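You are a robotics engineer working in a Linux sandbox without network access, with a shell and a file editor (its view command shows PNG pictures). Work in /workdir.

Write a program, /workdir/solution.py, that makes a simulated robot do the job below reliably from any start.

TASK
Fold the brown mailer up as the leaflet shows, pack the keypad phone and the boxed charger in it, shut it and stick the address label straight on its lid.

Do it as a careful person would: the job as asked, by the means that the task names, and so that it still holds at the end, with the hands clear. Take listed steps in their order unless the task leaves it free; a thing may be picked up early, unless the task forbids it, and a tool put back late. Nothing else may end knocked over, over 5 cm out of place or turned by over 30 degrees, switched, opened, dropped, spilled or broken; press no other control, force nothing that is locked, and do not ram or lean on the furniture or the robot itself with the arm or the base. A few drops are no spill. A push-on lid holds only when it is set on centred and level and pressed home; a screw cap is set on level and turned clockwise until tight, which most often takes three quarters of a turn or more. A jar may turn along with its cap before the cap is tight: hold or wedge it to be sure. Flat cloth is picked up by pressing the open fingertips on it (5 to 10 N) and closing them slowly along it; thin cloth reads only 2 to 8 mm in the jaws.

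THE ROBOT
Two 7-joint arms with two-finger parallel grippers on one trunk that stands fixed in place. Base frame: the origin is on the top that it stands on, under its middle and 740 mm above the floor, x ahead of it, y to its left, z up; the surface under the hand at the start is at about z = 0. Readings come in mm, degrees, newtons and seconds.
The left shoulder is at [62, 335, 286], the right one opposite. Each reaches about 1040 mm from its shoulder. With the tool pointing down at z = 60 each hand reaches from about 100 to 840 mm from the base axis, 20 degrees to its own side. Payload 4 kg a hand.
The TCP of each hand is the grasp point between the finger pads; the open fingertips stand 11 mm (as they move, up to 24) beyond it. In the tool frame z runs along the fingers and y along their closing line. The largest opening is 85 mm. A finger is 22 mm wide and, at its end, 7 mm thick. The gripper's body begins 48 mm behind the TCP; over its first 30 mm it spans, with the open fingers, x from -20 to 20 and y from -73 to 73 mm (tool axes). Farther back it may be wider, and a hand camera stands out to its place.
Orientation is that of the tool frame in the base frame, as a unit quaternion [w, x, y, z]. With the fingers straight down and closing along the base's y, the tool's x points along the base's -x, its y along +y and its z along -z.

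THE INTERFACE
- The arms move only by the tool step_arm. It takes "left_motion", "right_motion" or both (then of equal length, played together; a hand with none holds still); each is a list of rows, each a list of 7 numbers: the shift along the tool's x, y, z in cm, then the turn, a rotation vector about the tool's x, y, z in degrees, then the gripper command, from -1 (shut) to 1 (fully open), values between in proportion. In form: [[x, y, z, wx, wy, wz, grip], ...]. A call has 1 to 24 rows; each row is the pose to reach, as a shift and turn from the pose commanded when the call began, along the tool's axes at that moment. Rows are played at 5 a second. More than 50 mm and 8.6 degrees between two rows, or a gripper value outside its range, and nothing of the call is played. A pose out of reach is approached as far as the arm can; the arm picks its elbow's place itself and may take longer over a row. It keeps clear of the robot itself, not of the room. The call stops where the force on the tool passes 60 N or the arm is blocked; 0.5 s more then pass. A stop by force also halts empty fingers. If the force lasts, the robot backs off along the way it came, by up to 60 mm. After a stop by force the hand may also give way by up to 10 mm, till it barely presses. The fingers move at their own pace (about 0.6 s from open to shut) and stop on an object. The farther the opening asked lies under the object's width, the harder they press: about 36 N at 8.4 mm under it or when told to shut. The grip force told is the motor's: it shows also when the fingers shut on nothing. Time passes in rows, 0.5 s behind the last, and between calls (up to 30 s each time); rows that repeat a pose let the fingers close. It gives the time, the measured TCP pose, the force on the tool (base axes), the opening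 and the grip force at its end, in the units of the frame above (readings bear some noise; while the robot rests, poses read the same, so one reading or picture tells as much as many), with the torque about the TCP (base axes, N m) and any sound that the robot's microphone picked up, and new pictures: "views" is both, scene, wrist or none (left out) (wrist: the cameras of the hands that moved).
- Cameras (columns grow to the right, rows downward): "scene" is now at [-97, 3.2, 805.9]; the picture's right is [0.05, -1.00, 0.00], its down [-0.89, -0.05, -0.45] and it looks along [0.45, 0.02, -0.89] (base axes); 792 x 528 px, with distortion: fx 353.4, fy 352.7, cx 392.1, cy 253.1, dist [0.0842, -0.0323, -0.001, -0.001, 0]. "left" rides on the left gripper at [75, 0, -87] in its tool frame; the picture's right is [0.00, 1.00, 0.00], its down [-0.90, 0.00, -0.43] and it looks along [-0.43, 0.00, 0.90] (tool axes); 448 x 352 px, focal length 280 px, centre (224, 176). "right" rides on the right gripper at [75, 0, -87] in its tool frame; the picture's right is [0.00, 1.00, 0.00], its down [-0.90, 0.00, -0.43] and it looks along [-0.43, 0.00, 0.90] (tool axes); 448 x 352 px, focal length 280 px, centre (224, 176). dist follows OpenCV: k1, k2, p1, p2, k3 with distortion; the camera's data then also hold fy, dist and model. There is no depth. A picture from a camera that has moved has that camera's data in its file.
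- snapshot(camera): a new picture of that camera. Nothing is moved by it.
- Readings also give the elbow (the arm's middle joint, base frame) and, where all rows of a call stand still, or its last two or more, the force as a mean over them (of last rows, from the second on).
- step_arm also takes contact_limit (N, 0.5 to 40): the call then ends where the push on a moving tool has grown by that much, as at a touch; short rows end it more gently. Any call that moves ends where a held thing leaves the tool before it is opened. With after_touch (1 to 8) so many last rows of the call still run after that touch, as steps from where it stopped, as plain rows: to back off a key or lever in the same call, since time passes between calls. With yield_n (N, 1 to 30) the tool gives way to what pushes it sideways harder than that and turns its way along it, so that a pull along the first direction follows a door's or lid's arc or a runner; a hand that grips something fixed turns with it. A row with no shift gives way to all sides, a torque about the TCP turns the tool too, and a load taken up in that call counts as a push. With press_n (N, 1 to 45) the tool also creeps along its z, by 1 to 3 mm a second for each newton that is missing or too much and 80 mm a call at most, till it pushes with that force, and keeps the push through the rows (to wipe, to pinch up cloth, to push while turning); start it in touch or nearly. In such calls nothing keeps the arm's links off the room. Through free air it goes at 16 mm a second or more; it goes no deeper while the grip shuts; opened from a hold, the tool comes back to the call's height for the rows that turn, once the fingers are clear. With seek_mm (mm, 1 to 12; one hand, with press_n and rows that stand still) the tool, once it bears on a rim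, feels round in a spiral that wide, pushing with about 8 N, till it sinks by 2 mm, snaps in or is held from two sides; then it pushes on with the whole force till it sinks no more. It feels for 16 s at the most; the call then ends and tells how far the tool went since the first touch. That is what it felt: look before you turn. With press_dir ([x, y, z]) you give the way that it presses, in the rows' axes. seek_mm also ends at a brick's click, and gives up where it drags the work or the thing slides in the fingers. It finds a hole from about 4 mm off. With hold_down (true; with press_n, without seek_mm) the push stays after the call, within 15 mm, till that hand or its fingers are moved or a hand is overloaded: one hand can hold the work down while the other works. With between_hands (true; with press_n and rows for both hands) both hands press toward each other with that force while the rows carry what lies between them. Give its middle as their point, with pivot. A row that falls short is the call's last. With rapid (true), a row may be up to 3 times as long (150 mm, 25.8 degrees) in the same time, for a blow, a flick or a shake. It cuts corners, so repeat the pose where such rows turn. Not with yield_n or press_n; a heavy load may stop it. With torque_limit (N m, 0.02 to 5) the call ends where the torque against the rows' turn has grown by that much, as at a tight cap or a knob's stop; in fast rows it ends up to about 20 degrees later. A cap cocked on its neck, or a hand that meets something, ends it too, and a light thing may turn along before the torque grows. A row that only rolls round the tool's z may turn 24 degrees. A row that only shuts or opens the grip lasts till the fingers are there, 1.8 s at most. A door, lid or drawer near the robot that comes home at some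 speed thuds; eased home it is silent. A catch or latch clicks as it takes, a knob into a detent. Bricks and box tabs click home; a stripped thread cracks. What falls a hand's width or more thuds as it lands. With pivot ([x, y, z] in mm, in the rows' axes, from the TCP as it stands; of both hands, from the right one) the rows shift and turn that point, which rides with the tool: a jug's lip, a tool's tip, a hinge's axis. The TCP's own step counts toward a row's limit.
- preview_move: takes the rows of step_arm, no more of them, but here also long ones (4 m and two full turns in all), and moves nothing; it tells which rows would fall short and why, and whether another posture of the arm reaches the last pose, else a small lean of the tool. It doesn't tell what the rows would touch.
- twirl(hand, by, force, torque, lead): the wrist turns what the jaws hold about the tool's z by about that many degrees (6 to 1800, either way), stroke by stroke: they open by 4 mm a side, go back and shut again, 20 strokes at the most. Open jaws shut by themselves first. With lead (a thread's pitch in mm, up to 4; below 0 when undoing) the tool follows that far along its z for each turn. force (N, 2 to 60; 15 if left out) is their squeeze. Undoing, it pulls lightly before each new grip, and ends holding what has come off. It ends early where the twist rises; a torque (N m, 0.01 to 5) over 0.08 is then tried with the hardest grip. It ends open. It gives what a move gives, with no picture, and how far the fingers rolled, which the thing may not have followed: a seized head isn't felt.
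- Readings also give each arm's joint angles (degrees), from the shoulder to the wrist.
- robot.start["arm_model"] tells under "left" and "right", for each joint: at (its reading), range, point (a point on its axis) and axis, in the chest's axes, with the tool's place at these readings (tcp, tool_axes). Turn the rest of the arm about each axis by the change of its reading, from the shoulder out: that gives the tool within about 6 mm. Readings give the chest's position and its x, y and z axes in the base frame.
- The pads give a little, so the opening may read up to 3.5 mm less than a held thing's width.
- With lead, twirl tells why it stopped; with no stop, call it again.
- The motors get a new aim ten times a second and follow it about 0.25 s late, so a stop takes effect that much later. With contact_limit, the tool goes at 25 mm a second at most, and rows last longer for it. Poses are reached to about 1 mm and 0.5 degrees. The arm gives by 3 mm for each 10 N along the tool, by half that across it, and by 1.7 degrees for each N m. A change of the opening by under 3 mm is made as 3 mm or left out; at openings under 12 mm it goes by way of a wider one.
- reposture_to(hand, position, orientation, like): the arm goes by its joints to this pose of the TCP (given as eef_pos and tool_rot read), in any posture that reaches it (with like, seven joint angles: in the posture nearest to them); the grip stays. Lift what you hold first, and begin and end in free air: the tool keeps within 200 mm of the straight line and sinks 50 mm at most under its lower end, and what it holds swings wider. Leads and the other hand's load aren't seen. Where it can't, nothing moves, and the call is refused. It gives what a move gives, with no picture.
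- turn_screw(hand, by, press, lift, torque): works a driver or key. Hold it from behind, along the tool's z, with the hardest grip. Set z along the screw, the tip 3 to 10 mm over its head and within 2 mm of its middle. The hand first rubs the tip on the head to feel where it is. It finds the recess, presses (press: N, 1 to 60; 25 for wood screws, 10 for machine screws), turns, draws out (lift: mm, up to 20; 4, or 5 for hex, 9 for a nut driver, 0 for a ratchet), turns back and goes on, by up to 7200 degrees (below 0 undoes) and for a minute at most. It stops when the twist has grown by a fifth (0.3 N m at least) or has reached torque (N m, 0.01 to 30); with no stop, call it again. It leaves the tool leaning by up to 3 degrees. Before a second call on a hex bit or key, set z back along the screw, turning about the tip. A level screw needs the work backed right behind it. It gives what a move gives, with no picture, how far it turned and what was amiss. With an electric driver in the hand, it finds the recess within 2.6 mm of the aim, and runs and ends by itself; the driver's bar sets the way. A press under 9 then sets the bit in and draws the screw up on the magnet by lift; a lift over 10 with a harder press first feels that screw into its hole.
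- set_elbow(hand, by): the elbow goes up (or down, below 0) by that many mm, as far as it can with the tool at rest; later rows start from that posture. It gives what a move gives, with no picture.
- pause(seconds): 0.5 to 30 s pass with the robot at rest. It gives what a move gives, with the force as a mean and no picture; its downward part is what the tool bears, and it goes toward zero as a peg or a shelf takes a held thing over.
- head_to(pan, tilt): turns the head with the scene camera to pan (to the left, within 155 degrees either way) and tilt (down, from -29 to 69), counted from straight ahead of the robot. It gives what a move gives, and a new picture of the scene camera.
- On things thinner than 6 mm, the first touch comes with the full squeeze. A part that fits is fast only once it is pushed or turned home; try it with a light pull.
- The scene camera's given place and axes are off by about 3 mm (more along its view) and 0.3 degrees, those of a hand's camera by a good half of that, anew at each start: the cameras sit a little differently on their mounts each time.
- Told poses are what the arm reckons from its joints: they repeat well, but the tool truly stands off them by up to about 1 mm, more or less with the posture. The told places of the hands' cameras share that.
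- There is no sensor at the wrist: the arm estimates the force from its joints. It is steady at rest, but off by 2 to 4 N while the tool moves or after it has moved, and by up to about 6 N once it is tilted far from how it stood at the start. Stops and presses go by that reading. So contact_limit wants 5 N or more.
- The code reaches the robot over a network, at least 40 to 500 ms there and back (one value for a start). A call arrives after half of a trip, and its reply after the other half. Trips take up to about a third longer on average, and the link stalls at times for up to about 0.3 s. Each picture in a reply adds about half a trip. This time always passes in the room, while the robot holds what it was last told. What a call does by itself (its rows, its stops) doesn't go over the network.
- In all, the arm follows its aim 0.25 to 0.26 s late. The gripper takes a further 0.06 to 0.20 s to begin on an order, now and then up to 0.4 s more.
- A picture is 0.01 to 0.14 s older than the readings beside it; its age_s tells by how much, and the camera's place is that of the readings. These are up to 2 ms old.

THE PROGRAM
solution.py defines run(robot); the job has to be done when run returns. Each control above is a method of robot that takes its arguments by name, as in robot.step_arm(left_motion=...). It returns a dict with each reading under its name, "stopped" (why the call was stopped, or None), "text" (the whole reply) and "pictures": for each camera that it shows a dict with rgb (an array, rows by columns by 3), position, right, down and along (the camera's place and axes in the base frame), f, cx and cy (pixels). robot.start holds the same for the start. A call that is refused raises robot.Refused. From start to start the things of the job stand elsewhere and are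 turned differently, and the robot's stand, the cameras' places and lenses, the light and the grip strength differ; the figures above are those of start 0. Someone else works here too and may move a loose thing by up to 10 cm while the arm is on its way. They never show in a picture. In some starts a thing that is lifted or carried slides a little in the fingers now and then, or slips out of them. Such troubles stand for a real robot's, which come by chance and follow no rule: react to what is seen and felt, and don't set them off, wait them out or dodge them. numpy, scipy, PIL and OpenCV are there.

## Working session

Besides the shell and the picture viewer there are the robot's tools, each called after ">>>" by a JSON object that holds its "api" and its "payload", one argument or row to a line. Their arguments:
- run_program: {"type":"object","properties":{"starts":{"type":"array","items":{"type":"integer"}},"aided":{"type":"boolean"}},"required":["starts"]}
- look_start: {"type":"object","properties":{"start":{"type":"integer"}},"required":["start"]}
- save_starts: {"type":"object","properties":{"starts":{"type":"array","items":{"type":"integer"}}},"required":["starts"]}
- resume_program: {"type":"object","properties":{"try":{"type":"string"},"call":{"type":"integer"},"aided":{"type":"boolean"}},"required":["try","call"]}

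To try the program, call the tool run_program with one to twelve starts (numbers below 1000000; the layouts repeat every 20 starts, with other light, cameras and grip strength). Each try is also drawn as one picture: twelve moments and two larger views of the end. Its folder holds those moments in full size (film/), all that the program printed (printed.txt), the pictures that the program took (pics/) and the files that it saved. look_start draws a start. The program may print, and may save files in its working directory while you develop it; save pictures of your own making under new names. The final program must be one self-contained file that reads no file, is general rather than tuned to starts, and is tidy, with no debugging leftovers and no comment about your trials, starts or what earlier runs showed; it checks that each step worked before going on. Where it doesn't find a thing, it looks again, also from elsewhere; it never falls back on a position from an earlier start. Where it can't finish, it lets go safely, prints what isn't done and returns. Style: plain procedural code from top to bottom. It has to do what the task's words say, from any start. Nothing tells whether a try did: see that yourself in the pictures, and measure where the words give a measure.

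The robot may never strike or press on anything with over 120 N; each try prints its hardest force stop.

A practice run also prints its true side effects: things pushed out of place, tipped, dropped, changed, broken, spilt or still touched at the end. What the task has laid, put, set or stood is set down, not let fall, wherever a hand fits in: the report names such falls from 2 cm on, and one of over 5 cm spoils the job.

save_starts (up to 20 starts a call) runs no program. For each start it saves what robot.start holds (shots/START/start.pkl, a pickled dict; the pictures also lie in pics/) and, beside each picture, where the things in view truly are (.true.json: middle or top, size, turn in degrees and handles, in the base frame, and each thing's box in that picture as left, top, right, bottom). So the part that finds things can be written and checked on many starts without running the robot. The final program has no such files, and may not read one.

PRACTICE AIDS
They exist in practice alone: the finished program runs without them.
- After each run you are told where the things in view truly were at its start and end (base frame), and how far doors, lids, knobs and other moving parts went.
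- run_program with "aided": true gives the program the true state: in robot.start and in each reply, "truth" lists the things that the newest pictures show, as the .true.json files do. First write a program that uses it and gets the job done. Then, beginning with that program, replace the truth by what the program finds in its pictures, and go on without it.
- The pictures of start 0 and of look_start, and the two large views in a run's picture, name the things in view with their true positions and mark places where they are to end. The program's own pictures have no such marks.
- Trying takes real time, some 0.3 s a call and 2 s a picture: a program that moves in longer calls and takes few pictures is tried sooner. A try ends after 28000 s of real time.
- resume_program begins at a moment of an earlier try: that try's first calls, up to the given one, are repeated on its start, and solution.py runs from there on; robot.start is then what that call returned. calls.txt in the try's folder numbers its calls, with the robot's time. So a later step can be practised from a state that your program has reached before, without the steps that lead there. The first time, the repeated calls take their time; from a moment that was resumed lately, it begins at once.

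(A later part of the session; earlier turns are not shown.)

>>> {"api": "run_program", "payload": {
  "starts": [1080,1081,1082,1084,1085,1087,1088,1090,1095,1096,1097,1099]
}}

```text
start 1080: the program ran to its end; ended at 1163 s after 608 calls; force stops 0; side effects: none; picture: runs/086_start1080/film.png
truly, at the start (base frame, mm): brown mailer middle [214.0, 145.0, 2.0], turned -125.0 degrees; keypad phone middle [553.0, 226.0, 8.0], turned -118.0 degrees; brown mailer inside top [218.0, 143.0, 3.0], turned -125.0 degrees; boxed charger middle [470.0, 371.0, 12.0], turned -157.0 degrees; address label middle [132.0, -198.0, 75.0], turned -117.0 degrees; brown mailer tuck flap middle [418.0, 0.0, 2.0], turned to -0.0 degrees (shut 90.0, open 0.0); brown mailer lid middle [352.0, 47.0, 2.0], turned to -0.0 degrees (shut 90.0, open 0.0); brown mailer right lid wing middle [289.0, -43.0, 2.0], turned to 0.0 degrees (shut 90.0, open 0.0); brown mailer back wall middle [284.0, 95.0, 2.0], turned to -0.0 degrees (shut 90.0, open 0.0); brown mailer left lid wing middle [417.0, 136.0, 2.0], turned to 0.0 degrees (shut 90.0, open 0.0); brown mailer right back ear middle [214.0, -1.0, 2.0], turned to 0.0 degrees (shut 90.0, open 0.0); brown mailer left back ear middle [352.0, 193.0, 2.0], turned to 0.0 degrees (shut 90.0, open 0.0); brown mailer left inner wall middle [330.0, 307.0, 2.0], turned to 0.0 degrees (shut 90.0, open 0.0); brown mailer right outer wall middle [139.0, 39.0, 2.0], turned to -0.0 degrees (shut 90.0, open 0.0); brown mailer right wall top middle [119.0, 11.0, 2.0], turned to 0.0 degrees (shut 90.0, open 0.0); brown mailer left outer wall middle [290.0, 251.0, 2.0], turned to -0.0 degrees (shut 90.0, open 0.0)
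truly, at the end (base frame, mm): address label middle [364.0, 49.0, 64.0], turned -91.0 degrees; brown mailer right wall top middle [367.0, 139.0, 65.0], turned to 87.9 degrees (shut 90.0, open 0.0); brown mailer right outer wall middle [367.0, 142.0, 33.0], turned to 89.6 degrees (shut 90.0, open 0.0); brown mailer left wall top middle [364.0, -52.0, 65.0], turned to 87.8 degrees (shut 90.0, open 0.0); brown mailer right lid wing middle [365.0, 127.0, 39.0], turned to 98.8 degrees (shut 90.0, open 0.0); brown mailer right inner wall middle [367.0, 135.0, 34.0], turned to 91.4 degrees (shut 90.0, open 0.0); brown mailer left outer wall middle [364.0, -55.0, 33.0], turned to 89.6 degrees (shut 90.0, open 0.0); brown mailer left inner wall middle [364.0, -48.0, 34.0], turned to 91.6 degrees (shut 90.0, open 0.0); label feeder middle [165.0, -215.0, 38.0], turned -117.0 degrees; brown mailer lid middle [365.0, 43.0, 62.0], turned to 91.3 degrees (shut 90.0, open 0.0); brown mailer front wall middle [420.0, 43.0, 33.0], turned to 89.2 degrees (shut 90.0, open 0.0); brown mailer back wall middle [312.0, 44.0, 33.0], turned to 91.2 degrees (shut 90.0, open 0.0); brown mailer tuck flap middle [417.0, 43.0, 32.0], turned to 88.3 degrees (shut 90.0, open 0.0); leaflet middle [746.0, 123.0, 133.0], turned -135.0 degrees
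truly, parts that move: brown mailer tuck flap turns from 90 (shut) to 0 (open) degrees: -0 at the start, -0 to 140.6 on the way, 88.3 at the end; brown mailer lid turns from 90 (shut) to 0 (open) degrees: -0 at the start, -51.7 to 91.5 on the way, 91.3 at the end; brown mailer right lid wing turns from 90 (shut) to 0 (open) degrees: 0 at the start, 0 to 169.2 on the way, 98.8 at the end; brown mailer back wall turns from 90 (shut) to 0 (open) degrees: -0 at the start, -0.1 to 152.2 on the way, 91.2 at the end; brown mailer left lid wing turns from 90 (shut) to 0 (open) degrees: 0 at the start, 0 to 166.2 on the way, 97.3 at the end; brown mailer right back ear turns from 90 (shut) to 0 (open) degrees: 0 at the start, -44.2 to 165.4 on the way, 89.5 at the end; brown mailer left back ear turns from 90 (shut) to 0 (open) degrees: 0 at the start, -20.2 to 158.4 on the way, 89.5 at the end; brown mailer left inner wall turns from 90 (shut) to 0 (open) degrees: 0 at the start, 0 to 109.8 on the way, 91.6 at the end
Done.

start 1081: the program ran to its end; ended at 1090 s after 536 calls; force stops 0; side effects: none; picture: runs/086_start1081/film.png
truly, at the start (base frame, mm): brown mailer middle [349.0, 45.0, 2.0], turned 157.0 degrees; keypad phone middle [338.0, 489.0, 8.0], turned 8.0 degrees; brown mailer inside top [347.0, 42.0, 3.0], turned 157.0 degrees; boxed charger middle [409.0, 345.0, 12.0], turned 83.0 degrees; address label middle [433.0, -237.0, 75.0], turned -90.0 degrees; brown mailer left outer wall middle [469.0, -6.0, 2.0], turned to -0.0 degrees (shut 90.0, open 0.0); brown mailer left wall top middle [501.0, -19.0, 2.0], turned to 0.0 degrees (shut 90.0, open 0.0); brown mailer left back ear middle [425.0, -79.0, 2.0], turned to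 0.0 degrees (shut 90.0, open 0.0); brown mailer left inner wall middle [532.0, -33.0, 2.0], turned to 0.0 degrees (shut 90.0, open 0.0); brown mailer left front ear middle [491.0, 76.0, 2.0], turned to -0.0 degrees (shut 90.0, open 0.0); brown mailer back wall middle [315.0, -33.0, 2.0], turned to -0.0 degrees (shut 90.0, open 0.0); brown mailer left lid wing middle [384.0, -154.0, 2.0], turned to 0.0 degrees (shut 90.0, open 0.0); label feeder middle [470.0, -237.0, 38.0], turned -90.0 degrees; brown mailer front wall middle [382.0, 124.0, 2.0], turned to 0.0 degrees (shut 90.0, open 0.0); brown mailer lid middle [282.0, -111.0, 2.0], turned to -0.0 degrees (shut 90.0, open 0.0); leaflet middle [641.0, 465.0, 133.0], turned -90.0 degrees
truly, at the end (base frame, mm): address label middle [348.0, 22.0, 65.0], turned -97.0 degrees; brown mailer right wall top middle [360.0, 106.0, 65.0], turned to 90.2 degrees (shut 90.0, open 0.0); brown mailer left wall top middle [338.0, -84.0, 65.0], turned to 88.4 degrees (shut 90.0, open 0.0); label feeder middle [470.0, -237.0, 38.0], turned -90.0 degrees; brown mailer right outer wall middle [361.0, 109.0, 33.0], turned to 89.6 degrees (shut 90.0, open 0.0); brown mailer right lid wing middle [358.0, 94.0, 40.0], turned to 97.9 degrees (shut 90.0, open 0.0); brown mailer right inner wall middle [360.0, 102.0, 34.0], turned to 89.1 degrees (shut 90.0, open 0.0); brown mailer left outer wall middle [337.0, -87.0, 33.0], turned to 89.6 degrees (shut 90.0, open 0.0); brown mailer left lid wing middle [338.0, -73.0, 40.0], turned to 95.3 degrees (shut 90.0, open 0.0); brown mailer left inner wall middle [338.0, -80.0, 34.0], turned to 90.9 degrees (shut 90.0, open 0.0); brown mailer lid middle [349.0, 11.0, 63.0], turned to 90.8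 degrees (shut 90.0, open 0.0); brown mailer back wall middle [296.0, 17.0, 33.0], turned to 91.2 degrees (shut 90.0, open 0.0); brown mailer tuck flap middle [400.0, 5.0, 33.0], turned to 88.8 degrees (shut 90.0, open 0.0); brown mailer front wall middle [403.0, 5.0, 33.0], turned to 89.2 degrees (shut 90.0, open 0.0); leaflet middle [641.0, 465.0, 133.0], turned -90.0 degrees
truly, parts that move: brown mailer left outer wall turns from 90 (shut) to 0 (open) degrees: -0 at the start, -0 to 90.4 on the way, 89.6 at the end; brown mailer left wall top turns from 90 (shut) to 0 (open) degrees: 0 at the start, 0 to 92.9 on the way, 88.4 at the end; brown mailer left back ear turns from 90 (shut) to 0 (open) degrees: 0 at the start, -45.4 to 161.7 on the way, 89.5 at the end; brown mailer left inner wall turns from 90 (shut) to 0 (open) degrees: 0 at the start, 0 to 109.4 on the way, 90.9 at the end; brown mailer left front ear turns from 90 (shut) to 0 (open) degrees: -0 at the start, -8.2 to 156.7 on the way, 89.5 at the end; brown mailer back wall turns from 90 (shut) to 0 (open) degrees: -0 at the start, -0.1 to 152.5 on the way, 91.2 at the end; brown mailer left lid wing turns from 90 (shut) to 0 (open) degrees: 0 at the start, 0 to 163.1 on the way, 95.3 at the end; brown mailer front wall turns from 90 (shut) to 0 (open) degrees: 0 at the start, 0 to 138.9 on the way, 89.2 at the end
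Done.

start 1082: the program ran to its end; ended at 1144 s after 634 calls; force stops 0; side effects: none; picture: runs/086_start1082/film.png
truly, at the start (base frame, mm): brown mailer middle [334.0, 13.0, 2.0], turned -115.0 degrees; keypad phone middle [135.0, 207.0, 8.0], turned -126.0 degrees; brown mailer inside top [337.0, 11.0, 3.0], turned -115.0 degrees; boxed charger middle [273.0, 341.0, 12.0], turned 20.0 degrees; address label middle [438.0, -312.0, 75.0], turned -64.0 degrees; brown mailer lid middle [488.0, -57.0, 2.0], turned to -0.0 degrees (shut 90.0, open 0.0); brown mailer right lid wing middle [442.0, -158.0, 2.0], turned to 0.0 degrees (shut 90.0, open 0.0); brown mailer back wall middle [411.0, -23.0, 2.0], turned to -0.0 degrees (shut 90.0, open 0.0); brown mailer right back ear middle [361.0, -130.0, 2.0], turned to 0.0 degrees (shut 90.0, open 0.0); brown mailer tuck flap middle [561.0, -91.0, 2.0], turned to -0.0 degrees (shut 90.0, open 0.0); brown mailer left inner wall middle [416.0, 194.0, 2.0], turned to 0.0 degrees (shut 90.0, open 0.0); brown mailer left lid wing middle [534.0, 43.0, 2.0], turned to 0.0 degrees (shut 90.0, open 0.0); label feeder middle [471.0, -295.0, 38.0], turned -64.0 degrees; brown mailer left wall top middle [402.0, 163.0, 2.0], turned to 0.0 degrees (shut 90.0, open 0.0); brown mailer left back ear middle [459.0, 86.0, 2.0], turned to 0.0 degrees (shut 90.0, open 0.0); brown mailer right outer wall middle [279.0, -105.0, 2.0], turned to -0.0 degrees (shut 90.0, open 0.0)
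truly, at the end (base frame, mm): address label middle [391.0, 9.0, 64.0], turned 92.0 degrees; brown mailer left wall top middle [393.0, -97.0, 65.0], turned to 86.7 degrees (shut 90.0, open 0.0); brown mailer right wall top middle [389.0, 94.0, 65.0], turned to 89.3 degrees (shut 90.0, open 0.0); label feeder middle [471.0, -295.0, 38.0], turned -63.0 degrees; brown mailer left outer wall middle [393.0, -100.0, 33.0], turned to 89.6 degrees (shut 90.0, open 0.0); brown mailer right outer wall middle [389.0, 97.0, 33.0], turned to 89.6 degrees (shut 90.0, open 0.0); brown mailer left lid wing middle [392.0, -86.0, 39.0], turned to 95.5 degrees (shut 90.0, open 0.0); brown mailer left inner wall middle [393.0, -93.0, 34.0], turned to 92.7 degrees (shut 90.0, open 0.0); brown mailer right inner wall middle [389.0, 90.0, 34.0], turned to 90.0 degrees (shut 90.0, open 0.0); brown mailer lid middle [391.0, -1.0, 62.0], turned to 91.2 degrees (shut 90.0, open 0.0); brown mailer back wall middle [338.0, -2.0, 33.0], turned to 91.2 degrees (shut 90.0, open 0.0); brown mailer tuck flap middle [443.0, 0.0, 32.0], turned to 88.4 degrees (shut 90.0, open 0.0); brown mailer front wall middle [446.0, 0.0, 33.0], turned to 89.2 degrees (shut 90.0, open 0.0); leaflet middle [614.0, 396.0, 133.0], turned -93.0 degrees
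truly, parts that move: brown mailer lid turns from 90 (shut) to 0 (open) degrees: -0 at the start, -52.8 to 91.4 on the way, 91.2 at the end; brown mailer right lid wing turns from 90 (shut) to 0 (open) degrees: 0 at the start, -0.7 to 172 on the way, 100.4 at the end; brown mailer back wall turns from 90 (shut) to 0 (open) degrees: -0 at the start, -0.1 to 152.3 on the way, 91.2 at the end; brown mailer right back ear turns from 90 (shut) to 0 (open) degrees: 0 at the start, -44.4 to 166.2 on the way, 89.5 at the end; brown mailer tuck flap turns from 90 (shut) to 0 (open) degrees: -0 at the start, -0 to 141.5 on the way, 88.4 at the end; brown mailer left inner wall turns from 90 (shut) to 0 (open) degrees: 0 at the start, 0 to 108.8 on the way, 92.7 at the end; brown mailer left lid wing turns from 90 (shut) to 0 (open) degrees: 0 at the start, 0 to 166.8 on the way, 95.5 at the end; brown mailer left wall top turns from 90 (shut) to 0 (open) degrees: 0 at the start, 0 to 93 on the way, 86.7 at the end
Trying again: the fingers did not close on the charger
Done.

start 1084: the program ran to its end; ended at 1099 s after 589 calls; force stops 0; side effects: none; picture: runs/086_start1084/film.png
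truly, at the start (base frame, mm): brown mailer middle [258.0, 10.0, 2.0], turned -80.0 degrees; keypad phone middle [281.0, 338.0, 8.0], turned 35.0 degrees; brown mailer inside top [262.0, 11.0, 3.0], turned -80.0 degrees; boxed charger middle [425.0, 373.0, 12.0], turned 54.0 degrees; address label middle [351.0, -319.0, 75.0], turned -78.0 degrees; brown mailer right lid wing middle [443.0, -71.0, 2.0], turned to 0.0 degrees (shut 90.0, open 0.0); brown mailer right back ear middle [360.0, -93.0, 2.0], turned to 0.0 degrees (shut 90.0, open 0.0); leaflet middle [641.0, 415.0, 133.0], turned -90.0 degrees; label feeder middle [387.0, -311.0, 38.0], turned -78.0 degrees; brown mailer lid middle [425.0, 38.0, 2.0], turned to -0.0 degrees (shut 90.0, open 0.0); brown mailer right wall top middle [285.0, -153.0, 2.0], turned to 0.0 degrees (shut 90.0, open 0.0); brown mailer right outer wall middle [279.0, -118.0, 2.0], turned to -0.0 degrees (shut 90.0, open 0.0); brown mailer right inner wall middle [291.0, -186.0, 2.0], turned to 0.0 degrees (shut 90.0, open 0.0); brown mailer back wall middle [342.0, 24.0, 2.0], turned to -0.0 degrees (shut 90.0, open 0.0); brown mailer tuck flap middle [504.0, 51.0, 2.0], turned to -0.0 degrees (shut 90.0, open 0.0); brown mailer right front ear middle [194.0, -121.0, 2.0], turned to -0.0 degrees (shut 90.0, open 0.0)
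truly, at the end (base frame, mm): address label middle [429.0, 10.0, 65.0], turned -87.0 degrees; label feeder middle [387.0, -311.0, 38.0], turned -78.0 degrees; brown mailer right wall top middle [426.0, 98.0, 65.0], turned to 90.2 degrees (shut 90.0, open 0.0); brown mailer left wall top middle [435.0, -92.0, 65.0], turned to 88.3 degrees (shut 90.0, open 0.0); brown mailer right outer wall middle [426.0, 101.0, 33.0], turned to 89.6 degrees (shut 90.0, open 0.0); brown mailer right lid wing middle [426.0, 86.0, 40.0], turned to 100.0 degrees (shut 90.0, open 0.0); brown mailer right inner wall middle [426.0, 94.0, 34.0], turned to 89.2 degrees (shut 90.0, open 0.0); brown mailer left outer wall middle [435.0, -96.0, 33.0], turned to 89.6 degrees (shut 90.0, open 0.0); brown mailer left lid wing middle [433.0, -82.0, 40.0], turned to 95.5 degrees (shut 90.0, open 0.0); brown mailer left inner wall middle [434.0, -89.0, 34.0], turned to 91.0 degrees (shut 90.0, open 0.0); brown mailer lid middle [430.0, 3.0, 63.0], turned to 90.8 degrees (shut 90.0, open 0.0); brown mailer back wall middle [377.0, 0.0, 33.0], turned to 91.2 degrees (shut 90.0, open 0.0); brown mailer tuck flap middle [482.0, 5.0, 33.0], turned to 88.9 degrees (shut 90.0, open 0.0); brown mailer front wall middle [485.0, 5.0, 33.0], turned to 89.2 degrees (shut 90.0, open 0.0); leaflet middle [641.0, 415.0, 133.0], turned -90.0 degrees
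truly, parts that move: brown mailer right lid wing turns from 90 (shut) to 0 (open) degrees: 0 at the start, -0.8 to 171.7 on the way, 100 at the end; brown mailer right back ear turns from 90 (shut) to 0 (open) degrees: 0 at the start, -42.4 to 162.8 on the way, 89.5 at the end; brown mailer lid turns from 90 (shut) to 0 (open) degrees: -0 at the start, -52.8 to 91.5 on the way, 90.8 at the end; brown mailer right wall top turns from 90 (shut) to 0 (open) degrees: 0 at the start, -0.8 to 93.8 on the way, 90.2 at the end; brown mailer right outer wall turns from 90 (shut) to 0 (open) degrees: -0 at the start, -0 to 90.4 on the way, 89.6 at the end; brown mailer right inner wall turns from 90 (shut) to 0 (open) degrees: 0 at the start, 0 to 110.7 on the way, 89.2 at the end; brown mailer back wall turns from 90 (shut) to 0 (open) degrees: -0 at the start, -0.1 to 151.7 on the way, 91.2 at the end; brown mailer tuck flap turns from 90 (shut) to 0 (open) degrees: -0 at the start, -0 to 141.5 on the way, 88.9 at the end
Trying again: the fingers did not close on the phone
Done.

start 1085: the program ran to its end; ended at 1138 s after 568 calls; force stops 0; side effects: none; picture: runs/086_start1085/film.png
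truly, at the start (base frame, mm): brown mailer middle [344.0, 218.0, 2.0], turned -84.0 degrees; keypad phone middle [167.0, 581.0, 8.0], turned 146.0 degrees; brown mailer inside top [348.0, 219.0, 3.0], turned -84.0 degrees; boxed charger middle [375.0, 647.0, 12.0], turned -42.0 degrees; address label middle [240.0, -131.0, 75.0], turned -54.0 degrees; brown mailer right inner wall middle [365.0, 20.0, 2.0], turned to 0.0 degrees (shut 90.0, open 0.0); brown mailer right wall top middle [362.0, 55.0, 2.0], turned to 0.0 degrees (shut 90.0, open 0.0); brown mailer right outer wall middle [358.0, 89.0, 2.0], turned to -0.0 degrees (shut 90.0, open 0.0); label feeder middle [270.0, -109.0, 38.0], turned -54.0 degrees; brown mailer right back ear middle [440.0, 109.0, 2.0], turned to 0.0 degrees (shut 90.0, open 0.0); brown mailer right front ear middle [273.0, 91.0, 2.0], turned to -0.0 degrees (shut 90.0, open 0.0); leaflet middle [616.0, 592.0, 133.0], turned -97.0 degrees; brown mailer right lid wing middle [525.0, 127.0, 2.0], turned to 0.0 degrees (shut 90.0, open 0.0); brown mailer back wall middle [429.0, 228.0, 2.0], turned to -0.0 degrees (shut 90.0, open 0.0); brown mailer front wall middle [259.0, 209.0, 2.0], turned to 0.0 degrees (shut 90.0, open 0.0); brown mailer lid middle [513.0, 237.0, 2.0], turned to -0.0 degrees (shut 90.0, open 0.0)
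truly, at the end (base frame, mm): address label middle [458.0, 51.0, 64.0], turned -89.0 degrees; brown mailer right wall top middle [457.0, 140.0, 65.0], turned to 88.3 degrees (shut 90.0, open 0.0); brown mailer right lid wing middle [457.0, 128.0, 39.0], turned to 98.5 degrees (shut 90.0, open 0.0); brown mailer right outer wall middle [457.0, 143.0, 33.0], turned to 89.6 degrees (shut 90.0, open 0.0); brown mailer right inner wall middle [457.0, 136.0, 34.0], turned to 91.0 degrees (shut 90.0, open 0.0); label feeder middle [270.0, -109.0, 38.0], turned -54.0 degrees; brown mailer left wall top middle [461.0, -51.0, 65.0], turned to 89.9 degrees (shut 90.0, open 0.0); brown mailer lid middle [459.0, 45.0, 62.0], turned to 91.1 degrees (shut 90.0, open 0.0); brown mailer back wall middle [406.0, 44.0, 33.0], turned to 91.2 degrees (shut 90.0, open 0.0); brown mailer left outer wall middle [461.0, -54.0, 33.0], turned to 89.6 degrees (shut 90.0, open 0.0); brown mailer left lid wing middle [460.0, -40.0, 39.0], turned to 95.5 degrees (shut 90.0, open 0.0); brown mailer left inner wall middle [461.0, -47.0, 34.0], turned to 89.4 degrees (shut 90.0, open 0.0); brown mailer tuck flap middle [510.0, 46.0, 32.0], turned to 88.5 degrees (shut 90.0, open 0.0); brown mailer front wall middle [513.0, 46.0, 33.0], turned to 89.2 degrees (shut 90.0, open 0.0); wide plug middle [376.0, -452.0, 4.0], turned -90.0 degrees; white lead middle [283.0, -473.0, 2.0]
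truly, parts that move: brown mailer right inner wall turns from 90 (shut) to 0 (open) degrees: 0 at the start, 0 to 109.8 on the way, 91 at the end; brown mailer right wall top turns from 90 (shut) to 0 (open) degrees: 0 at the start, -0.7 to 93 on the way, 88.3 at the end; brown mailer right outer wall turns from 90 (shut) to 0 (open) degrees: -0 at the start, -0 to 90.4 on the way, 89.6 at the end; brown mailer right back ear turns from 90 (shut) to 0 (open) degrees: 0 at the start, -41 to 161.6 on the way, 89.5 at the end; brown mailer right front ear turns from 90 (shut) to 0 (open) degrees: -0 at the start, -4.3 to 160.6 on the way, 89.5 at the end; brown mailer right lid wing turns from 90 (shut) to 0 (open) degrees: 0 at the start, -0.7 to 169.1 on the way, 98.5 at the end; brown mailer back wall turns from 90 (shut) to 0 (open) degrees: -0 at the start, -0.2 to 151.4 on the way, 91.2 at the end; brown mailer front wall turns from 90 (shut) to 0 (open) degrees: 0 at the start, 0 to 136.9 on the way, 89.2 at the end
Trying again: the fingers did not close on the charger
Done.

start 1087: the program ran to its end; ended at 972 s after 575 calls; force stops 0; side effects: none; picture: runs/086_start1087/film.png
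truly, at the start (base frame, mm): brown mailer middle [287.0, 155.0, 2.0], turned 9.0 degrees; keypad phone middle [501.0, 317.0, 8.0], turned 97.0 degrees; brown mailer inside top [286.0, 159.0, 3.0], turned 9.0 degrees; boxed charger middle [543.0, 492.0, 12.0], turned 147.0 degrees; address label middle [158.0, -158.0, 75.0], turned -157.0 degrees; brown mailer right front ear middle [417.0, 90.0, 2.0], turned to -0.0 degrees (shut 90.0, open 0.0); brown mailer front wall middle [300.0, 70.0, 2.0], turned to 0.0 degrees (shut 90.0, open 0.0); brown mailer right outer wall middle [415.0, 175.0, 2.0], turned to -0.0 degrees (shut 90.0, open 0.0); brown mailer right wall top middle [450.0, 180.0, 2.0], turned to 0.0 degrees (shut 90.0, open 0.0); brown mailer right inner wall middle [484.0, 186.0, 2.0], turned to 0.0 degrees (shut 90.0, open 0.0); brown mailer left front ear middle [183.0, 53.0, 2.0], turned to -0.0 degrees (shut 90.0, open 0.0); brown mailer right back ear middle [391.0, 256.0, 2.0], turned to 0.0 degrees (shut 90.0, open 0.0); brown mailer back wall middle [274.0, 239.0, 2.0], turned to -0.0 degrees (shut 90.0, open 0.0); brown mailer left outer wall middle [159.0, 134.0, 2.0], turned to -0.0 degrees (shut 90.0, open 0.0); brown mailer right lid wing middle [370.0, 339.0, 2.0], turned to 0.0 degrees (shut 90.0, open 0.0); brown mailer left wall top middle [124.0, 129.0, 2.0], turned to 0.0 degrees (shut 90.0, open 0.0)
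truly, at the end (base frame, mm): address label middle [398.0, 8.0, 64.0], turned -90.0 degrees; brown mailer right wall top middle [397.0, 93.0, 64.0], turned to 93.2 degrees (shut 90.0, open 0.0); brown mailer left wall top middle [398.0, -97.0, 65.0], turned to 86.5 degrees (shut 90.0, open 0.0); brown mailer right outer wall middle [397.0, 97.0, 33.0], turned to 89.6 degrees (shut 90.0, open 0.0); brown mailer right inner wall middle [397.0, 89.0, 33.0], turned to 86.2 degrees (shut 90.0, open 0.0); brown mailer left outer wall middle [398.0, -101.0, 33.0], turned to 89.6 degrees (shut 90.0, open 0.0); label feeder middle [173.0, -192.0, 38.0], turned -157.0 degrees; brown mailer left lid wing middle [397.0, -87.0, 39.0], turned to 94.6 degrees (shut 90.0, open 0.0); brown mailer left inner wall middle [398.0, -93.0, 34.0], turned to 92.8 degrees (shut 90.0, open 0.0); brown mailer lid middle [397.0, -2.0, 62.0], turned to 91.2 degrees (shut 90.0, open 0.0); brown mailer back wall middle [344.0, -2.0, 33.0], turned to 91.2 degrees (shut 90.0, open 0.0); brown mailer front wall middle [452.0, -2.0, 33.0], turned to 89.2 degrees (shut 90.0, open 0.0)
truly, parts that move: brown mailer right front ear turns from 90 (shut) to 0 (open) degrees: -0 at the start, -5.9 to 162.3 on the way, 89.5 at the end; brown mailer front wall turns from 90 (shut) to 0 (open) degrees: 0 at the start, 0 to 137.8 on the way, 89.2 at the end; brown mailer right outer wall turns from 90 (shut) to 0 (open) degrees: -0 at the start, -0 to 90.5 on the way, 89.6 at the end; brown mailer right wall top turns from 90 (shut) to 0 (open) degrees: 0 at the start, -0.8 to 94.9 on the way, 93.2 at the end; brown mailer right inner wall turns from 90 (shut) to 0 (open) degrees: 0 at the start, 0 to 102.2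 on the way, 86.2 at the end; brown mailer left front ear turns from 90 (shut) to 0 (open) degrees: -0 at the start, -5.9 to 158.7 on the way, 89.5 at the end; brown mailer right back ear turns from 90 (shut) to 0 (open) degrees: 0 at the start, -44 to 161.7 on the way, 89.5 at the end; brown mailer back wall turns from 90 (shut) to 0 (open) degrees: -0 at the start, -0.1 to 152.2 on the way, 91.2 at the end
Trying again: the fingers did not close on the phone
Done.

start 1088: the program ran to its end; ended at 980 s after 540 calls; force stops 0; side effects: none; picture: runs/086_start1088/film.png
truly, at the start (base frame, mm): brown mailer middle [434.0, 13.0, 2.0], turned 87.0 degrees; keypad phone middle [169.0, 229.0, 8.0], turned 85.0 degrees; brown mailer inside top [430.0, 14.0, 3.0], turned 87.0 degrees; boxed charger middle [396.0, 405.0, 12.0], turned 147.0 degrees; address label middle [288.0, -317.0, 75.0], turned -65.0 degrees; leaflet middle [622.0, 394.0, 133.0], turned -90.0 degrees; brown mailer right inner wall middle [443.0, 212.0, 2.0], turned to 0.0 degrees (shut 90.0, open 0.0); brown mailer right wall top middle [441.0, 178.0, 2.0], turned to 0.0 degrees (shut 90.0, open 0.0); brown mailer right outer wall middle [440.0, 143.0, 2.0], turned to -0.0 degrees (shut 90.0, open 0.0); brown mailer right front ear middle [523.0, 128.0, 2.0], turned to -0.0 degrees (shut 90.0, open 0.0); brown mailer left back ear middle [344.0, -101.0, 2.0], turned to 0.0 degrees (shut 90.0, open 0.0); brown mailer left outer wall middle [428.0, -117.0, 2.0], turned to -0.0 degrees (shut 90.0, open 0.0); brown mailer back wall middle [348.0, 17.0, 2.0], turned to -0.0 degrees (shut 90.0, open 0.0); brown mailer left wall top middle [426.0, -151.0, 2.0],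 turned to 0.0 degrees (shut 90.0, open 0.0); brown mailer right back ear middle [355.0, 136.0, 2.0], turned to 0.0 degrees (shut 90.0, open 0.0); brown mailer left lid wing middle [259.0, -89.0, 2.0], turned to 0.0 degrees (shut 90.0, open 0.0)
truly, at the end (base frame, mm): address label middle [417.0, 24.0, 64.0], turned -88.0 degrees; brown mailer right wall top middle [412.0, 114.0, 64.0], turned to 92.2 degrees (shut 90.0, open 0.0); label feeder middle [322.0, -302.0, 38.0], turned -65.0 degrees; brown mailer left wall top middle [421.0, -76.0, 65.0], turned to 88.1 degrees (shut 90.0, open 0.0); brown mailer right outer wall middle [412.0, 117.0, 33.0], turned to 89.6 degrees (shut 90.0, open 0.0); brown mailer right lid wing middle [411.0, 104.0, 39.0], turned to 95.4 degrees (shut 90.0, open 0.0); brown mailer right inner wall middle [412.0, 110.0, 33.0], turned to 87.1 degrees (shut 90.0, open 0.0); brown mailer left outer wall middle [422.0, -79.0, 33.0], turned to 89.6 degrees (shut 90.0, open 0.0); brown mailer left lid wing middle [420.0, -66.0, 39.0], turned to 94.9 degrees (shut 90.0, open 0.0); brown mailer left inner wall middle [421.0, -72.0, 34.0], turned to 91.2 degrees (shut 90.0, open 0.0); brown mailer lid middle [416.0, 19.0, 62.0], turned to 91.1 degrees (shut 90.0, open 0.0); brown mailer back wall middle [363.0, 16.0, 33.0], turned to 91.2 degrees (shut 90.0, open 0.0); brown mailer tuck flap middle [468.0, 22.0, 32.0], turned to 88.5 degrees (shut 90.0, open 0.0); brown mailer front wall middle [471.0, 22.0, 33.0], turned to 89.2 degrees (shut 90.0, open 0.0); leaflet middle [622.0, 394.0, 133.0], turned -90.0 degrees
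truly, parts that move: brown mailer right inner wall turns from 90 (shut) to 0 (open) degrees: 0 at the start, 0 to 109.3 on the way, 87.1 at the end; brown mailer right wall top turns from 90 (shut) to 0 (open) degrees: 0 at the start, -0.8 to 93.7 on the way, 92.2 at the end; brown mailer right outer wall turns from 90 (shut) to 0 (open) degrees: -0 at the start, -0 to 90.5 on the way, 89.6 at the end; brown mailer right front ear turns from 90 (shut) to 0 (open) degrees: -0 at the start, -5.1 to 159.6 on the way, 89.5 at the end; brown mailer left back ear turns from 90 (shut) to 0 (open) degrees: 0 at the start, -47.2 to 159.6 on the way, 89.5 at the end; brown mailer left outer wall turns from 90 (shut) to 0 (open) degrees: -0 at the start, -0 to 90.5 on the way, 89.6 at the end; brown mailer back wall turns from 90 (shut) to 0 (open) degrees: -0 at the start, -0.1 to 153 on the way, 91.2 at the end; brown mailer left wall top turns from 90 (shut) to 0 (open) degrees: 0 at the start, 0 to 92.2 on the way, 88.1 at the end
Done.

start 1090: the program ran to its end; ended at 1029 s after 573 calls; force stops 0; side effects: none; picture: runs/086_start1090/film.png
truly, at the start (base frame, mm): brown mailer middle [242.0, 54.0, 2.0], turned -56.0 degrees; keypad phone middle [284.0, 304.0, 8.0], turned 1.0 degrees; brown mailer inside top [245.0, 56.0, 3.0], turned -56.0 degrees; boxed charger middle [424.0, 341.0, 12.0], turned 26.0 degrees; address label middle [202.0, -310.0, 75.0], turned -57.0 degrees; leaflet middle [635.0, 405.0, 133.0], turned -91.0 degrees; brown mailer right back ear middle [378.0, 2.0, 2.0], turned to 0.0 degrees (shut 90.0, open 0.0); brown mailer right outer wall middle [314.0, -54.0, 2.0], turned to -0.0 degrees (shut 90.0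, open 0.0); brown mailer right wall top middle [334.0, -83.0, 2.0], turned to 0.0 degrees (shut 90.0, open 0.0); brown mailer right inner wall middle [353.0, -111.0, 2.0], turned to 0.0 degrees (shut 90.0, open 0.0); brown mailer right lid wing middle [444.0, 57.0, 2.0], turned to 0.0 degrees (shut 90.0, open 0.0); brown mailer back wall middle [313.0, 102.0, 2.0], turned to -0.0 degrees (shut 90.0, open 0.0); brown mailer left lid wing middle [322.0, 240.0, 2.0], turned to 0.0 degrees (shut 90.0, open 0.0); brown mailer right front ear middle [238.0, -91.0, 2.0], turned to -0.0 degrees (shut 90.0, open 0.0); brown mailer tuck flap middle [449.0, 193.0, 2.0], turned to -0.0 degrees (shut 90.0, open 0.0); brown mailer lid middle [383.0, 148.0, 2.0], turned to -0.0 degrees (shut 90.0, open 0.0)
truly, at the end (base frame, mm): address label middle [417.0, 10.0, 64.0], turned -87.0 degrees; brown mailer right wall top middle [413.0, 98.0, 65.0], turned to 87.9 degrees (shut 90.0, open 0.0); brown mailer left wall top middle [420.0, -92.0, 65.0], turned to 86.0 degrees (shut 90.0, open 0.0); brown mailer right outer wall middle [413.0, 101.0, 33.0], turned to 89.6 degrees (shut 90.0, open 0.0); brown mailer right lid wing middle [412.0, 87.0, 39.0], turned to 97.6 degrees (shut 90.0, open 0.0); brown mailer right inner wall middle [413.0, 94.0, 34.0], turned to 91.4 degrees (shut 90.0, open 0.0); brown mailer left outer wall middle [420.0, -96.0, 33.0], turned to 89.6 degrees (shut 90.0, open 0.0); brown mailer left lid wing middle [419.0, -82.0, 39.0], turned to 95.3 degrees (shut 90.0, open 0.0); label feeder middle [233.0, -290.0, 38.0], turned -57.0 degrees; brown mailer left inner wall middle [420.0, -88.0, 34.0], turned to 93.3 degrees (shut 90.0, open 0.0); brown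 mailer lid middle [416.0, 3.0, 62.0], turned to 91.0 degrees (shut 90.0, open 0.0); brown mailer back wall middle [363.0, 1.0, 33.0], turned to 91.2 degrees (shut 90.0, open 0.0); brown mailer tuck flap middle [468.0, 5.0, 32.0], turned to 88.6 degrees (shut 90.0, open 0.0); brown mailer front wall middle [471.0, 5.0, 33.0], turned to 89.2 degrees (shut 90.0, open 0.0); leaflet middle [635.0, 405.0, 133.0], turned -91.0 degrees
truly, parts that move: brown mailer right back ear turns from 90 (shut) to 0 (open) degrees: 0 at the start, -44.7 to 162.5 on the way, 89.5 at the end; brown mailer right outer wall turns from 90 (shut) to 0 (open) degrees: -0 at the start, -0 to 90.5 on the way, 89.6 at the end; brown mailer right wall top turns from 90 (shut) to 0 (open) degrees: 0 at the start, -0.8 to 93.1 on the way, 87.9 at the end; brown mailer right inner wall turns from 90 (shut) to 0 (open) degrees: 0 at the start, 0 to 109.3 on the way, 91.4 at the end; brown mailer right lid wing turns from 90 (shut) to 0 (open) degrees: 0 at the start, -1.5 to 168.1 on the way, 97.6 at the end; brown mailer back wall turns from 90 (shut) to 0 (open) degrees: -0 at the start, -0.1 to 152.3 on the way, 91.2 at the end; brown mailer left lid wing turns from 90 (shut) to 0 (open) degrees: 0 at the start, 0 to 164.2 on the way, 95.3 at the end; brown mailer right front ear turns from 90 (shut) to 0 (open) degrees: -0 at the start, -5.8 to 161.6 on the way, 89.5 at the end
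Trying again: stopped in row 2 (left hand): the held thing left the tool; the commanded pose is now the measured one
Trying again: stopped in row 2 (left hand): the held thing left the tool; the commanded pose is now the measured one
Done.

start 1095: the program ran to its end; ended at 1092 s after 551 calls; force stops 0; side effects: none; picture: runs/086_start1095/film.png
truly, at the start (base frame, mm): brown mailer middle [488.0, 41.0, 2.0], turned 98.0 degrees; keypad phone middle [457.0, 451.0, 8.0], turned 151.0 degrees; brown mailer inside top [484.0, 41.0, 3.0], turned 98.0 degrees; boxed charger middle [266.0, 268.0, 12.0], turned -125.0 degrees; address label middle [249.0, -249.0, 75.0], turned -86.0 degrees; leaflet middle [641.0, 415.0, 133.0], turned -90.0 degrees; brown mailer left back ear middle [423.0, -89.0, 2.0], turned to 0.0 degrees (shut 90.0, open 0.0); brown mailer left outer wall middle [507.0, -87.0, 2.0], turned to -0.0 degrees (shut 90.0, open 0.0); brown mailer left wall top middle [513.0, -122.0, 2.0], turned to 0.0 degrees (shut 90.0, open 0.0); brown mailer left inner wall middle [518.0, -156.0, 2.0], turned to 0.0 degrees (shut 90.0, open 0.0); brown mailer left lid wing middle [337.0, -93.0, 2.0], turned to 0.0 degrees (shut 90.0, open 0.0); brown mailer back wall middle [404.0, 29.0, 2.0], turned to -0.0 degrees (shut 90.0, open 0.0); brown mailer left front ear middle [589.0, -64.0, 2.0], turned to -0.0 degrees (shut 90.0, open 0.0); brown mailer lid middle [321.0, 16.0, 2.0], turned to -0.0 degrees (shut 90.0, open 0.0); label feeder middle [286.0, -247.0, 38.0], turned -86.0 degrees; brown mailer front wall middle [573.0, 54.0, 2.0], turned to 0.0 degrees (shut 90.0, open 0.0)
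truly, at the end (base frame, mm): address label middle [409.0, 36.0, 64.0], turned -90.0 degrees; brown mailer right wall top middle [411.0, 125.0, 65.0], turned to 87.9 degrees (shut 90.0, open 0.0); label feeder middle [286.0, -247.0, 38.0], turned -86.0 degrees; brown mailer right outer wall middle [411.0, 128.0, 33.0], turned to 89.6 degrees (shut 90.0, open 0.0); brown mailer right lid wing middle [410.0, 113.0, 39.0], turned to 97.9 degrees (shut 90.0, open 0.0); brown mailer right inner wall middle [411.0, 121.0, 34.0], turned to 91.4 degrees (shut 90.0, open 0.0); brown mailer left wall top middle [411.0, -66.0, 65.0], turned to 88.8 degrees (shut 90.0, open 0.0); brown mailer left outer wall middle [411.0, -69.0, 33.0], turned to 89.6 degrees (shut 90.0, open 0.0); brown mailer lid middle [411.0, 30.0, 62.0], turned to 91.1 degrees (shut 90.0, open 0.0); brown mailer left lid wing middle [410.0, -55.0, 39.0], turned to 95.3 degrees (shut 90.0, open 0.0); brown mailer left inner wall middle [411.0, -62.0, 34.0], turned to 90.5 degrees (shut 90.0, open 0.0); brown mailer back wall middle [358.0, 30.0, 33.0], turned to 91.2 degrees (shut 90.0, open 0.0); brown mailer tuck flap middle [463.0, 29.0, 32.0], turned to 88.5 degrees (shut 90.0, open 0.0); brown mailer front wall middle [466.0, 29.0, 33.0], turned to 89.2 degrees (shut 90.0, open 0.0); leaflet middle [641.0, 415.0, 133.0], turned -90.0 degrees
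truly, parts that move: brown mailer left back ear turns from 90 (shut) to 0 (open) degrees: 0 at the start, -22.3 to 159.9 on the way, 89.5 at the end; brown mailer left outer wall turns from 90 (shut) to 0 (open) degrees: -0 at the start, -0 to 90.4 on the way, 89.6 at the end; brown mailer left wall top turns from 90 (shut) to 0 (open) degrees: 0 at the start, 0 to 93.1 on the way, 88.8 at the end; brown mailer left inner wall turns from 90 (shut) to 0 (open) degrees: 0 at the start, 0 to 109.5 on the way, 90.5 at the end; brown mailer left lid wing turns from 90 (shut) to 0 (open) degrees: 0 at the start, 0 to 164.8 on the way, 95.3 at the end; brown mailer back wall turns from 90 (shut) to 0 (open) degrees: -0 at the start, -0.1 to 152.9 on the way, 91.2 at the end; brown mailer left front ear turns from 90 (shut) to 0 (open) degrees: -0 at the start, -7.9 to 157.6 on the way, 89.5 at the end; brown mailer lid turns from 90 (shut) to 0 (open) degrees: -0 at the start, -52.6 to 91.5 on the way, 91.1 at the end
Done.

start 1096: the program ran to its end; ended at 1070 s after 602 calls; force stops 0; side effects: none; picture: runs/086_start1096/film.png
truly, at the start (base frame, mm): brown mailer middle [400.0, 33.0, 2.0], turned -102.0 degrees; keypad phone middle [161.0, 197.0, 8.0], turned -154.0 degrees; brown mailer inside top [404.0, 32.0, 3.0], turned -102.0 degrees; boxed charger middle [180.0, 412.0, 12.0], turned -1.0 degrees; address label middle [179.0, -230.0, 75.0], turned -118.0 degrees; brown mailer right back ear middle [457.0, -101.0, 2.0], turned to 0.0 degrees (shut 90.0, open 0.0); brown mailer right outer wall middle [372.0, -94.0, 2.0], turned to -0.0 degrees (shut 90.0, open 0.0); brown mailer right lid wing middle [542.0, -111.0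, 2.0], turned to 0.0 degrees (shut 90.0, open 0.0); brown mailer right wall top middle [365.0, -128.0, 2.0], turned to 0.0 degrees (shut 90.0, open 0.0); brown mailer back wall middle [484.0, 15.0, 2.0], turned to -0.0 degrees (shut 90.0, open 0.0); brown mailer right inner wall middle [358.0, -162.0, 2.0], turned to 0.0 degrees (shut 90.0, open 0.0); brown mailer lid middle [566.0, -3.0, 2.0], turned to -0.0 degrees (shut 90.0, open 0.0); brown mailer left inner wall middle [443.0, 227.0, 2.0], turned to 0.0 degrees (shut 90.0, open 0.0); brown mailer left wall top middle [435.0, 194.0, 2.0], turned to 0.0 degrees (shut 90.0, open 0.0); brown mailer right front ear middle [293.0, -65.0, 2.0], turned to -0.0 degrees (shut 90.0, open 0.0); brown mailer left front ear middle [343.0, 167.0, 2.0], turned to -0.0 degrees (shut 90.0, open 0.0)
truly, at the end (base frame, mm): address label middle [413.0, 9.0, 64.0], turned -90.0 degrees; brown mailer left wall top middle [414.0, -97.0, 64.0], turned to 91.6 degrees (shut 90.0, open 0.0); brown mailer right wall top middle [413.0, 93.0, 65.0], turned to 89.2 degrees (shut 90.0, open 0.0); brown mailer left outer wall middle [414.0, -100.0, 33.0], turned to 89.6 degrees (shut 90.0, open 0.0); brown mailer right outer wall middle [413.0, 97.0, 33.0], turned to 89.6 degrees (shut 90.0, open 0.0); brown mailer left lid wing middle [413.0, -87.0, 39.0], turned to 95.0 degrees (shut 90.0, open 0.0); brown mailer right lid wing middle [412.0, 81.0, 39.0], turned to 99.3 degrees (shut 90.0, open 0.0); brown mailer left inner wall middle [414.0, -93.0, 33.0], turned to 87.7 degrees (shut 90.0, open 0.0); brown mailer right inner wall middle [413.0, 90.0, 34.0], turned to 90.1 degrees (shut 90.0, open 0.0); label feeder middle [212.0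, -248.0, 38.0], turned -118.0 degrees; brown mailer right front ear middle [444.0, 93.0, 32.0], turned to 89.5 degrees (shut 90.0, open 0.0); brown mailer left front ear middle [444.0, -97.0, 32.0], turned to 89.5 degrees (shut 90.0, open 0.0); brown mailer lid middle [413.0, -2.0, 62.0], turned to 91.2 degrees (shut 90.0, open 0.0); brown mailer back wall middle [360.0, -2.0, 33.0], turned to 91.2 degrees (shut 90.0, open 0.0); brown mailer tuck flap middle [465.0, -2.0, 32.0], turned to 88.4 degrees (shut 90.0, open 0.0); brown mailer front wall middle [468.0, -2.0, 33.0], turned to 89.2 degrees (shut 90.0, open 0.0)
truly, parts that move: brown mailer right back ear turns from 90 (shut) to 0 (open) degrees: 0 at the start, -51.5 to 164.6 on the way, 89.5 at the end; brown mailer right outer wall turns from 90 (shut) to 0 (open) degrees: -0 at the start, -0.1 to 90.4 on the way, 89.6 at the end; brown mailer right lid wing turns from 90 (shut) to 0 (open) degrees: 0 at the start, -1.1 to 171.2 on the way, 99.3 at the end; brown mailer right wall top turns from 90 (shut) to 0 (open) degrees: 0 at the start, -0.8 to 92.8 on the way, 89.2 at the end; brown mailer back wall turns from 90 (shut) to 0 (open) degrees: -0 at the start, -0.1 to 154.2 on the way, 91.2 at the end; brown mailer right inner wall turns from 90 (shut) to 0 (open) degrees: 0 at the start, 0 to 109.9 on the way, 90.1 at the end; brown mailer lid turns from 90 (shut) to 0 (open) degrees: -0 at the start, -53.2 to 91.5 on the way, 91.2 at the end; brown mailer left inner wall turns from 90 (shut) to 0 (open) degrees: 0 at the start, 0 to 108.8 on the way, 87.7 at the end
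Trying again: the fingers did not close on the charger
Done.

start 1097: the program ran to its end; ended at 909 s after 494 calls; force stops 0; side effects: none; picture: runs/086_start1097/film.png
truly, at the start (base frame, mm): brown mailer middle [397.0, -177.0, 2.0], turned -111.0 degrees; keypad phone middle [154.0, 209.0, 8.0], turned 18.0 degrees; brown mailer inside top [401.0, -178.0, 3.0], turned -111.0 degrees; boxed charger middle [118.0, -7.0, 12.0], turned 63.0 degrees; address label middle [352.0, -510.0, 75.0], turned -68.0 degrees; label feeder middle [386.0, -497.0, 38.0], turned -68.0 degrees; brown mailer left back ear middle [518.0, -96.0, 2.0], turned to 0.0 degrees (shut 90.0, open 0.0); brown mailer left lid wing middle [595.0, -135.0, 2.0], turned to 0.0 degrees (shut 90.0, open 0.0); brown mailer left wall top middle [457.0, -23.0, 2.0], turned to 0.0 degrees (shut 90.0, open 0.0); brown mailer left outer wall middle [444.0, -56.0, 2.0], turned to -0.0 degrees (shut 90.0, open 0.0); brown mailer left inner wall middle [469.0, 9.0, 2.0], turned to 0.0 degrees (shut 90.0, open 0.0); brown mailer back wall middle [477.0, -208.0, 2.0], turned to -0.0 degrees (shut 90.0, open 0.0); brown mailer lid middle [555.0, -238.0, 2.0], turned to -0.0 degrees (shut 90.0, open 0.0); brown mailer left front ear middle [361.0, -36.0, 2.0], turned to -0.0 degrees (shut 90.0, open 0.0); leaflet middle [607.0, 208.0, 133.0], turned -86.0 degrees; brown mailer tuck flap middle [630.0, -267.0, 2.0], turned to -0.0 degrees (shut 90.0, open 0.0)
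truly, at the end (base frame, mm): brown mailer middle [377.0, 9.0, 2.0], turned 99.0 degrees; keypad phone middle [390.0, 340.0, 8.0], turned -30.0 degrees; brown mailer inside top [373.0, 9.0, 3.0], turned 99.0 degrees; boxed charger middle [232.0, 340.0, 12.0], turned 0.0 degrees; address label middle [352.0, -510.0, 75.0], turned -68.0 degrees; brown mailer right front ear middle [412.0, 135.0, 32.0], turned to -0.6 degrees (shut 90.0, open 0.0); brown mailer front wall middle [430.0, 18.0, 33.0], turned to 90.1 degrees (shut 90.0, open 0.0); brown mailer right lid wing middle [304.0, 110.0, 117.0], turned to 0.2 degrees (shut 90.0, open 0.0); brown mailer tuck flap middle [347.0, 5.0, 173.0], turned to 82.9 degrees (shut 90.0, open 0.0); brown mailer left lid wing middle [338.0, -108.0, 117.0], turned to 0.3 degrees (shut 90.0, open 0.0); brown mailer lid middle [321.0, 1.0, 117.0], turned to -0.4 degrees (shut 90.0, open 0.0); brown mailer left wall top middle [392.0, -85.0, 64.0], turned to 92.9 degrees (shut 90.0, open 0.0); brown mailer right outer wall middle [357.0, 138.0, 2.0], turned to 0.5 degrees (shut 90.0, open 0.0); brown mailer right back ear middle [297.0, 116.0, 31.0], turned to -19.4 degrees (shut 90.0, open 0.0); brown mailer back wall middle [323.0, 1.0, 33.0], turned to 88.9 degrees (shut 90.0, open 0.0); brown mailer right wall top middle [351.0, 172.0, 2.0], turned to 0.0 degrees (shut 90.0, open 0.0)
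truly, parts that move: brown mailer left back ear turns from 90 (shut) to 0 (open) degrees: 0 at the start, -44.8 to 156.9 on the way, 89.5 at the end; brown mailer left lid wing turns from 90 (shut) to 0 (open) degrees: 0 at the start, 0 to 0.3 on the way, 0.3 at the end; brown mailer left wall top turns from 90 (shut) to 0 (open) degrees: 0 at the start, 0 to 94.1 on the way, 92.9 at the end; brown mailer left outer wall turns from 90 (shut) to 0 (open) degrees: -0 at the start, -0 to 90.4 on the way, 89.6 at the end; brown mailer left inner wall turns from 90 (shut) to 0 (open) degrees: 0 at the start, 0 to 109.8 on the way, 86.4 at the end; brown mailer back wall turns from 90 (shut) to 0 (open) degrees: -0 at the start, -0.1 to 152.4 on the way, 88.9 at the end; brown mailer lid turns from 90 (shut) to 0 (open) degrees: -0 at the start, -0.4 to 10.5 on the way, -0.4 at the end; brown mailer left front ear turns from 90 (shut) to 0 (open) degrees: -0 at the start, -4.4 to 158.5 on the way, 89.5 at the end
An arm has touched something.
An arm has touched something.
Trying again: the side wall's tabs did not click home
Trying again: the side wall's tabs did not click home
Trying again: the side wall's tabs did not click home
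Trying again: the side wall's tabs did not click home
Stopped: the side wall's tabs did not click home. Not done: folding one side, folding the other side, placing the mailer, packing the phone, packing the charger, shutting the lid, laying the label, pressing the label, clearing the hands.

start 1099: the program ran to its end; ended at 1112 s after 542 calls; force stops 0; side effects: none; picture: runs/086_start1099/film.png
truly, at the start (base frame, mm): brown mailer middle [315.0, 219.0, 2.0], turned 65.0 degrees; keypad phone middle [247.0, 473.0, 8.0], turned 1.0 degrees; brown mailer inside top [311.0, 220.0, 3.0], turned 65.0 degrees; boxed charger middle [424.0, 512.0, 12.0], turned -100.0 degrees; address label middle [203.0, -204.0, 75.0], turned -124.0 degrees; brown mailer left front ear middle [340.0, 75.0, 2.0], turned to -0.0 degrees (shut 90.0, open 0.0); brown mailer right inner wall middle [400.0, 398.0, 2.0], turned to 0.0 degrees (shut 90.0, open 0.0); leaflet middle [632.0, 484.0, 133.0], turned -91.0 degrees; brown mailer left wall top middle [244.0, 70.0, 2.0], turned to 0.0 degrees (shut 90.0, open 0.0); brown mailer left outer wall middle [259.0, 101.0, 2.0], turned to -0.0 degrees (shut 90.0, open 0.0); brown mailer right wall top middle [385.0, 368.0, 2.0], turned to 0.0 degrees (shut 90.0, open 0.0); brown mailer left inner wall middle [229.0, 39.0, 2.0], turned to 0.0 degrees (shut 90.0, open 0.0); brown mailer front wall middle [392.0, 182.0, 2.0], turned to 0.0 degrees (shut 90.0, open 0.0); brown mailer right outer wall middle [371.0, 336.0, 2.0], turned to -0.0 degrees (shut 90.0, open 0.0); brown mailer right back ear middle [290.0, 362.0, 2.0], turned to 0.0 degrees (shut 90.0, open 0.0); brown mailer right front ear middle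 [442.0, 290.0, 2.0], turned to -0.0 degrees (shut 90.0, open 0.0)
truly, at the end (base frame, mm): address label middle [419.0, 8.0, 65.0], turned -90.0 degrees; brown mailer right wall top middle [418.0, 95.0, 65.0], turned to 87.2 degrees (shut 90.0, open 0.0); brown mailer left wall top middle [419.0, -95.0, 65.0], turned to 89.0 degrees (shut 90.0, open 0.0); label feeder middle [234.0, -224.0, 38.0], turned -124.0 degrees; brown mailer right outer wall middle [418.0, 99.0, 33.0], turned to 89.6 degrees (shut 90.0, open 0.0); brown mailer left outer wall middle [419.0, -99.0, 33.0], turned to 89.6 degrees (shut 90.0, open 0.0); brown mailer left lid wing middle [418.0, -85.0, 40.0], turned to 95.4 degrees (shut 90.0, open 0.0); brown mailer right lid wing middle [417.0, 83.0, 40.0], turned to 98.9 degrees (shut 90.0, open 0.0); brown mailer right inner wall middle [418.0, 91.0, 34.0], turned to 92.1 degrees (shut 90.0, open 0.0); brown mailer left inner wall middle [419.0, -91.0, 34.0], turned to 90.3 degrees (shut 90.0, open 0.0); brown mailer right front ear middle [448.0, 95.0, 32.0], turned to 89.5 degrees (shut 90.0, open 0.0); brown mailer left front ear middle [449.0, -95.0, 32.0], turned to 89.5 degrees (shut 90.0, open 0.0); brown mailer lid middle [418.0, 0.0, 63.0], turned to 90.3 degrees (shut 90.0, open 0.0); brown mailer back wall middle [365.0, 0.0, 33.0], turned to 91.2 degrees (shut 90.0, open 0.0); brown mailer tuck flap middle [470.0, 0.0, 34.0], turned to 89.3 degrees (shut 90.0, open 0.0); brown mailer front wall middle [473.0, 0.0, 33.0], turned to 89.1 degrees (shut 90.0, open 0.0)
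truly, parts that move: brown mailer left front ear turns from 90 (shut) to 0 (open) degrees: -0 at the start, -4.1 to 158.9 on the way, 89.5 at the end; brown mailer right inner wall turns from 90 (shut) to 0 (open) degrees: 0 at the start, 0 to 109.7 on the way, 92.1 at the end; brown mailer left wall top turns from 90 (shut) to 0 (open) degrees: 0 at the start, 0 to 92.2 on the way, 89 at the end; brown mailer left outer wall turns from 90 (shut) to 0 (open) degrees: -0 at the start, -0 to 90.4 on the way, 89.6 at the end; brown mailer right wall top turns from 90 (shut) to 0 (open) degrees: 0 at the start, -0.9 to 93 on the way, 87.2 at the end; brown mailer left inner wall turns from 90 (shut) to 0 (open) degrees: 0 at the start, 0 to 110.6 on the way, 90.3 at the end; brown mailer front wall turns from 90 (shut) to 0 (open) degrees: 0 at the start, 0 to 136.8 on the way, 89.1 at the end; brown mailer right outer wall turns from 90 (shut) to 0 (open) degrees: -0 at the start, -0 to 90.5 on the way, 89.6 at the end
Done.
```

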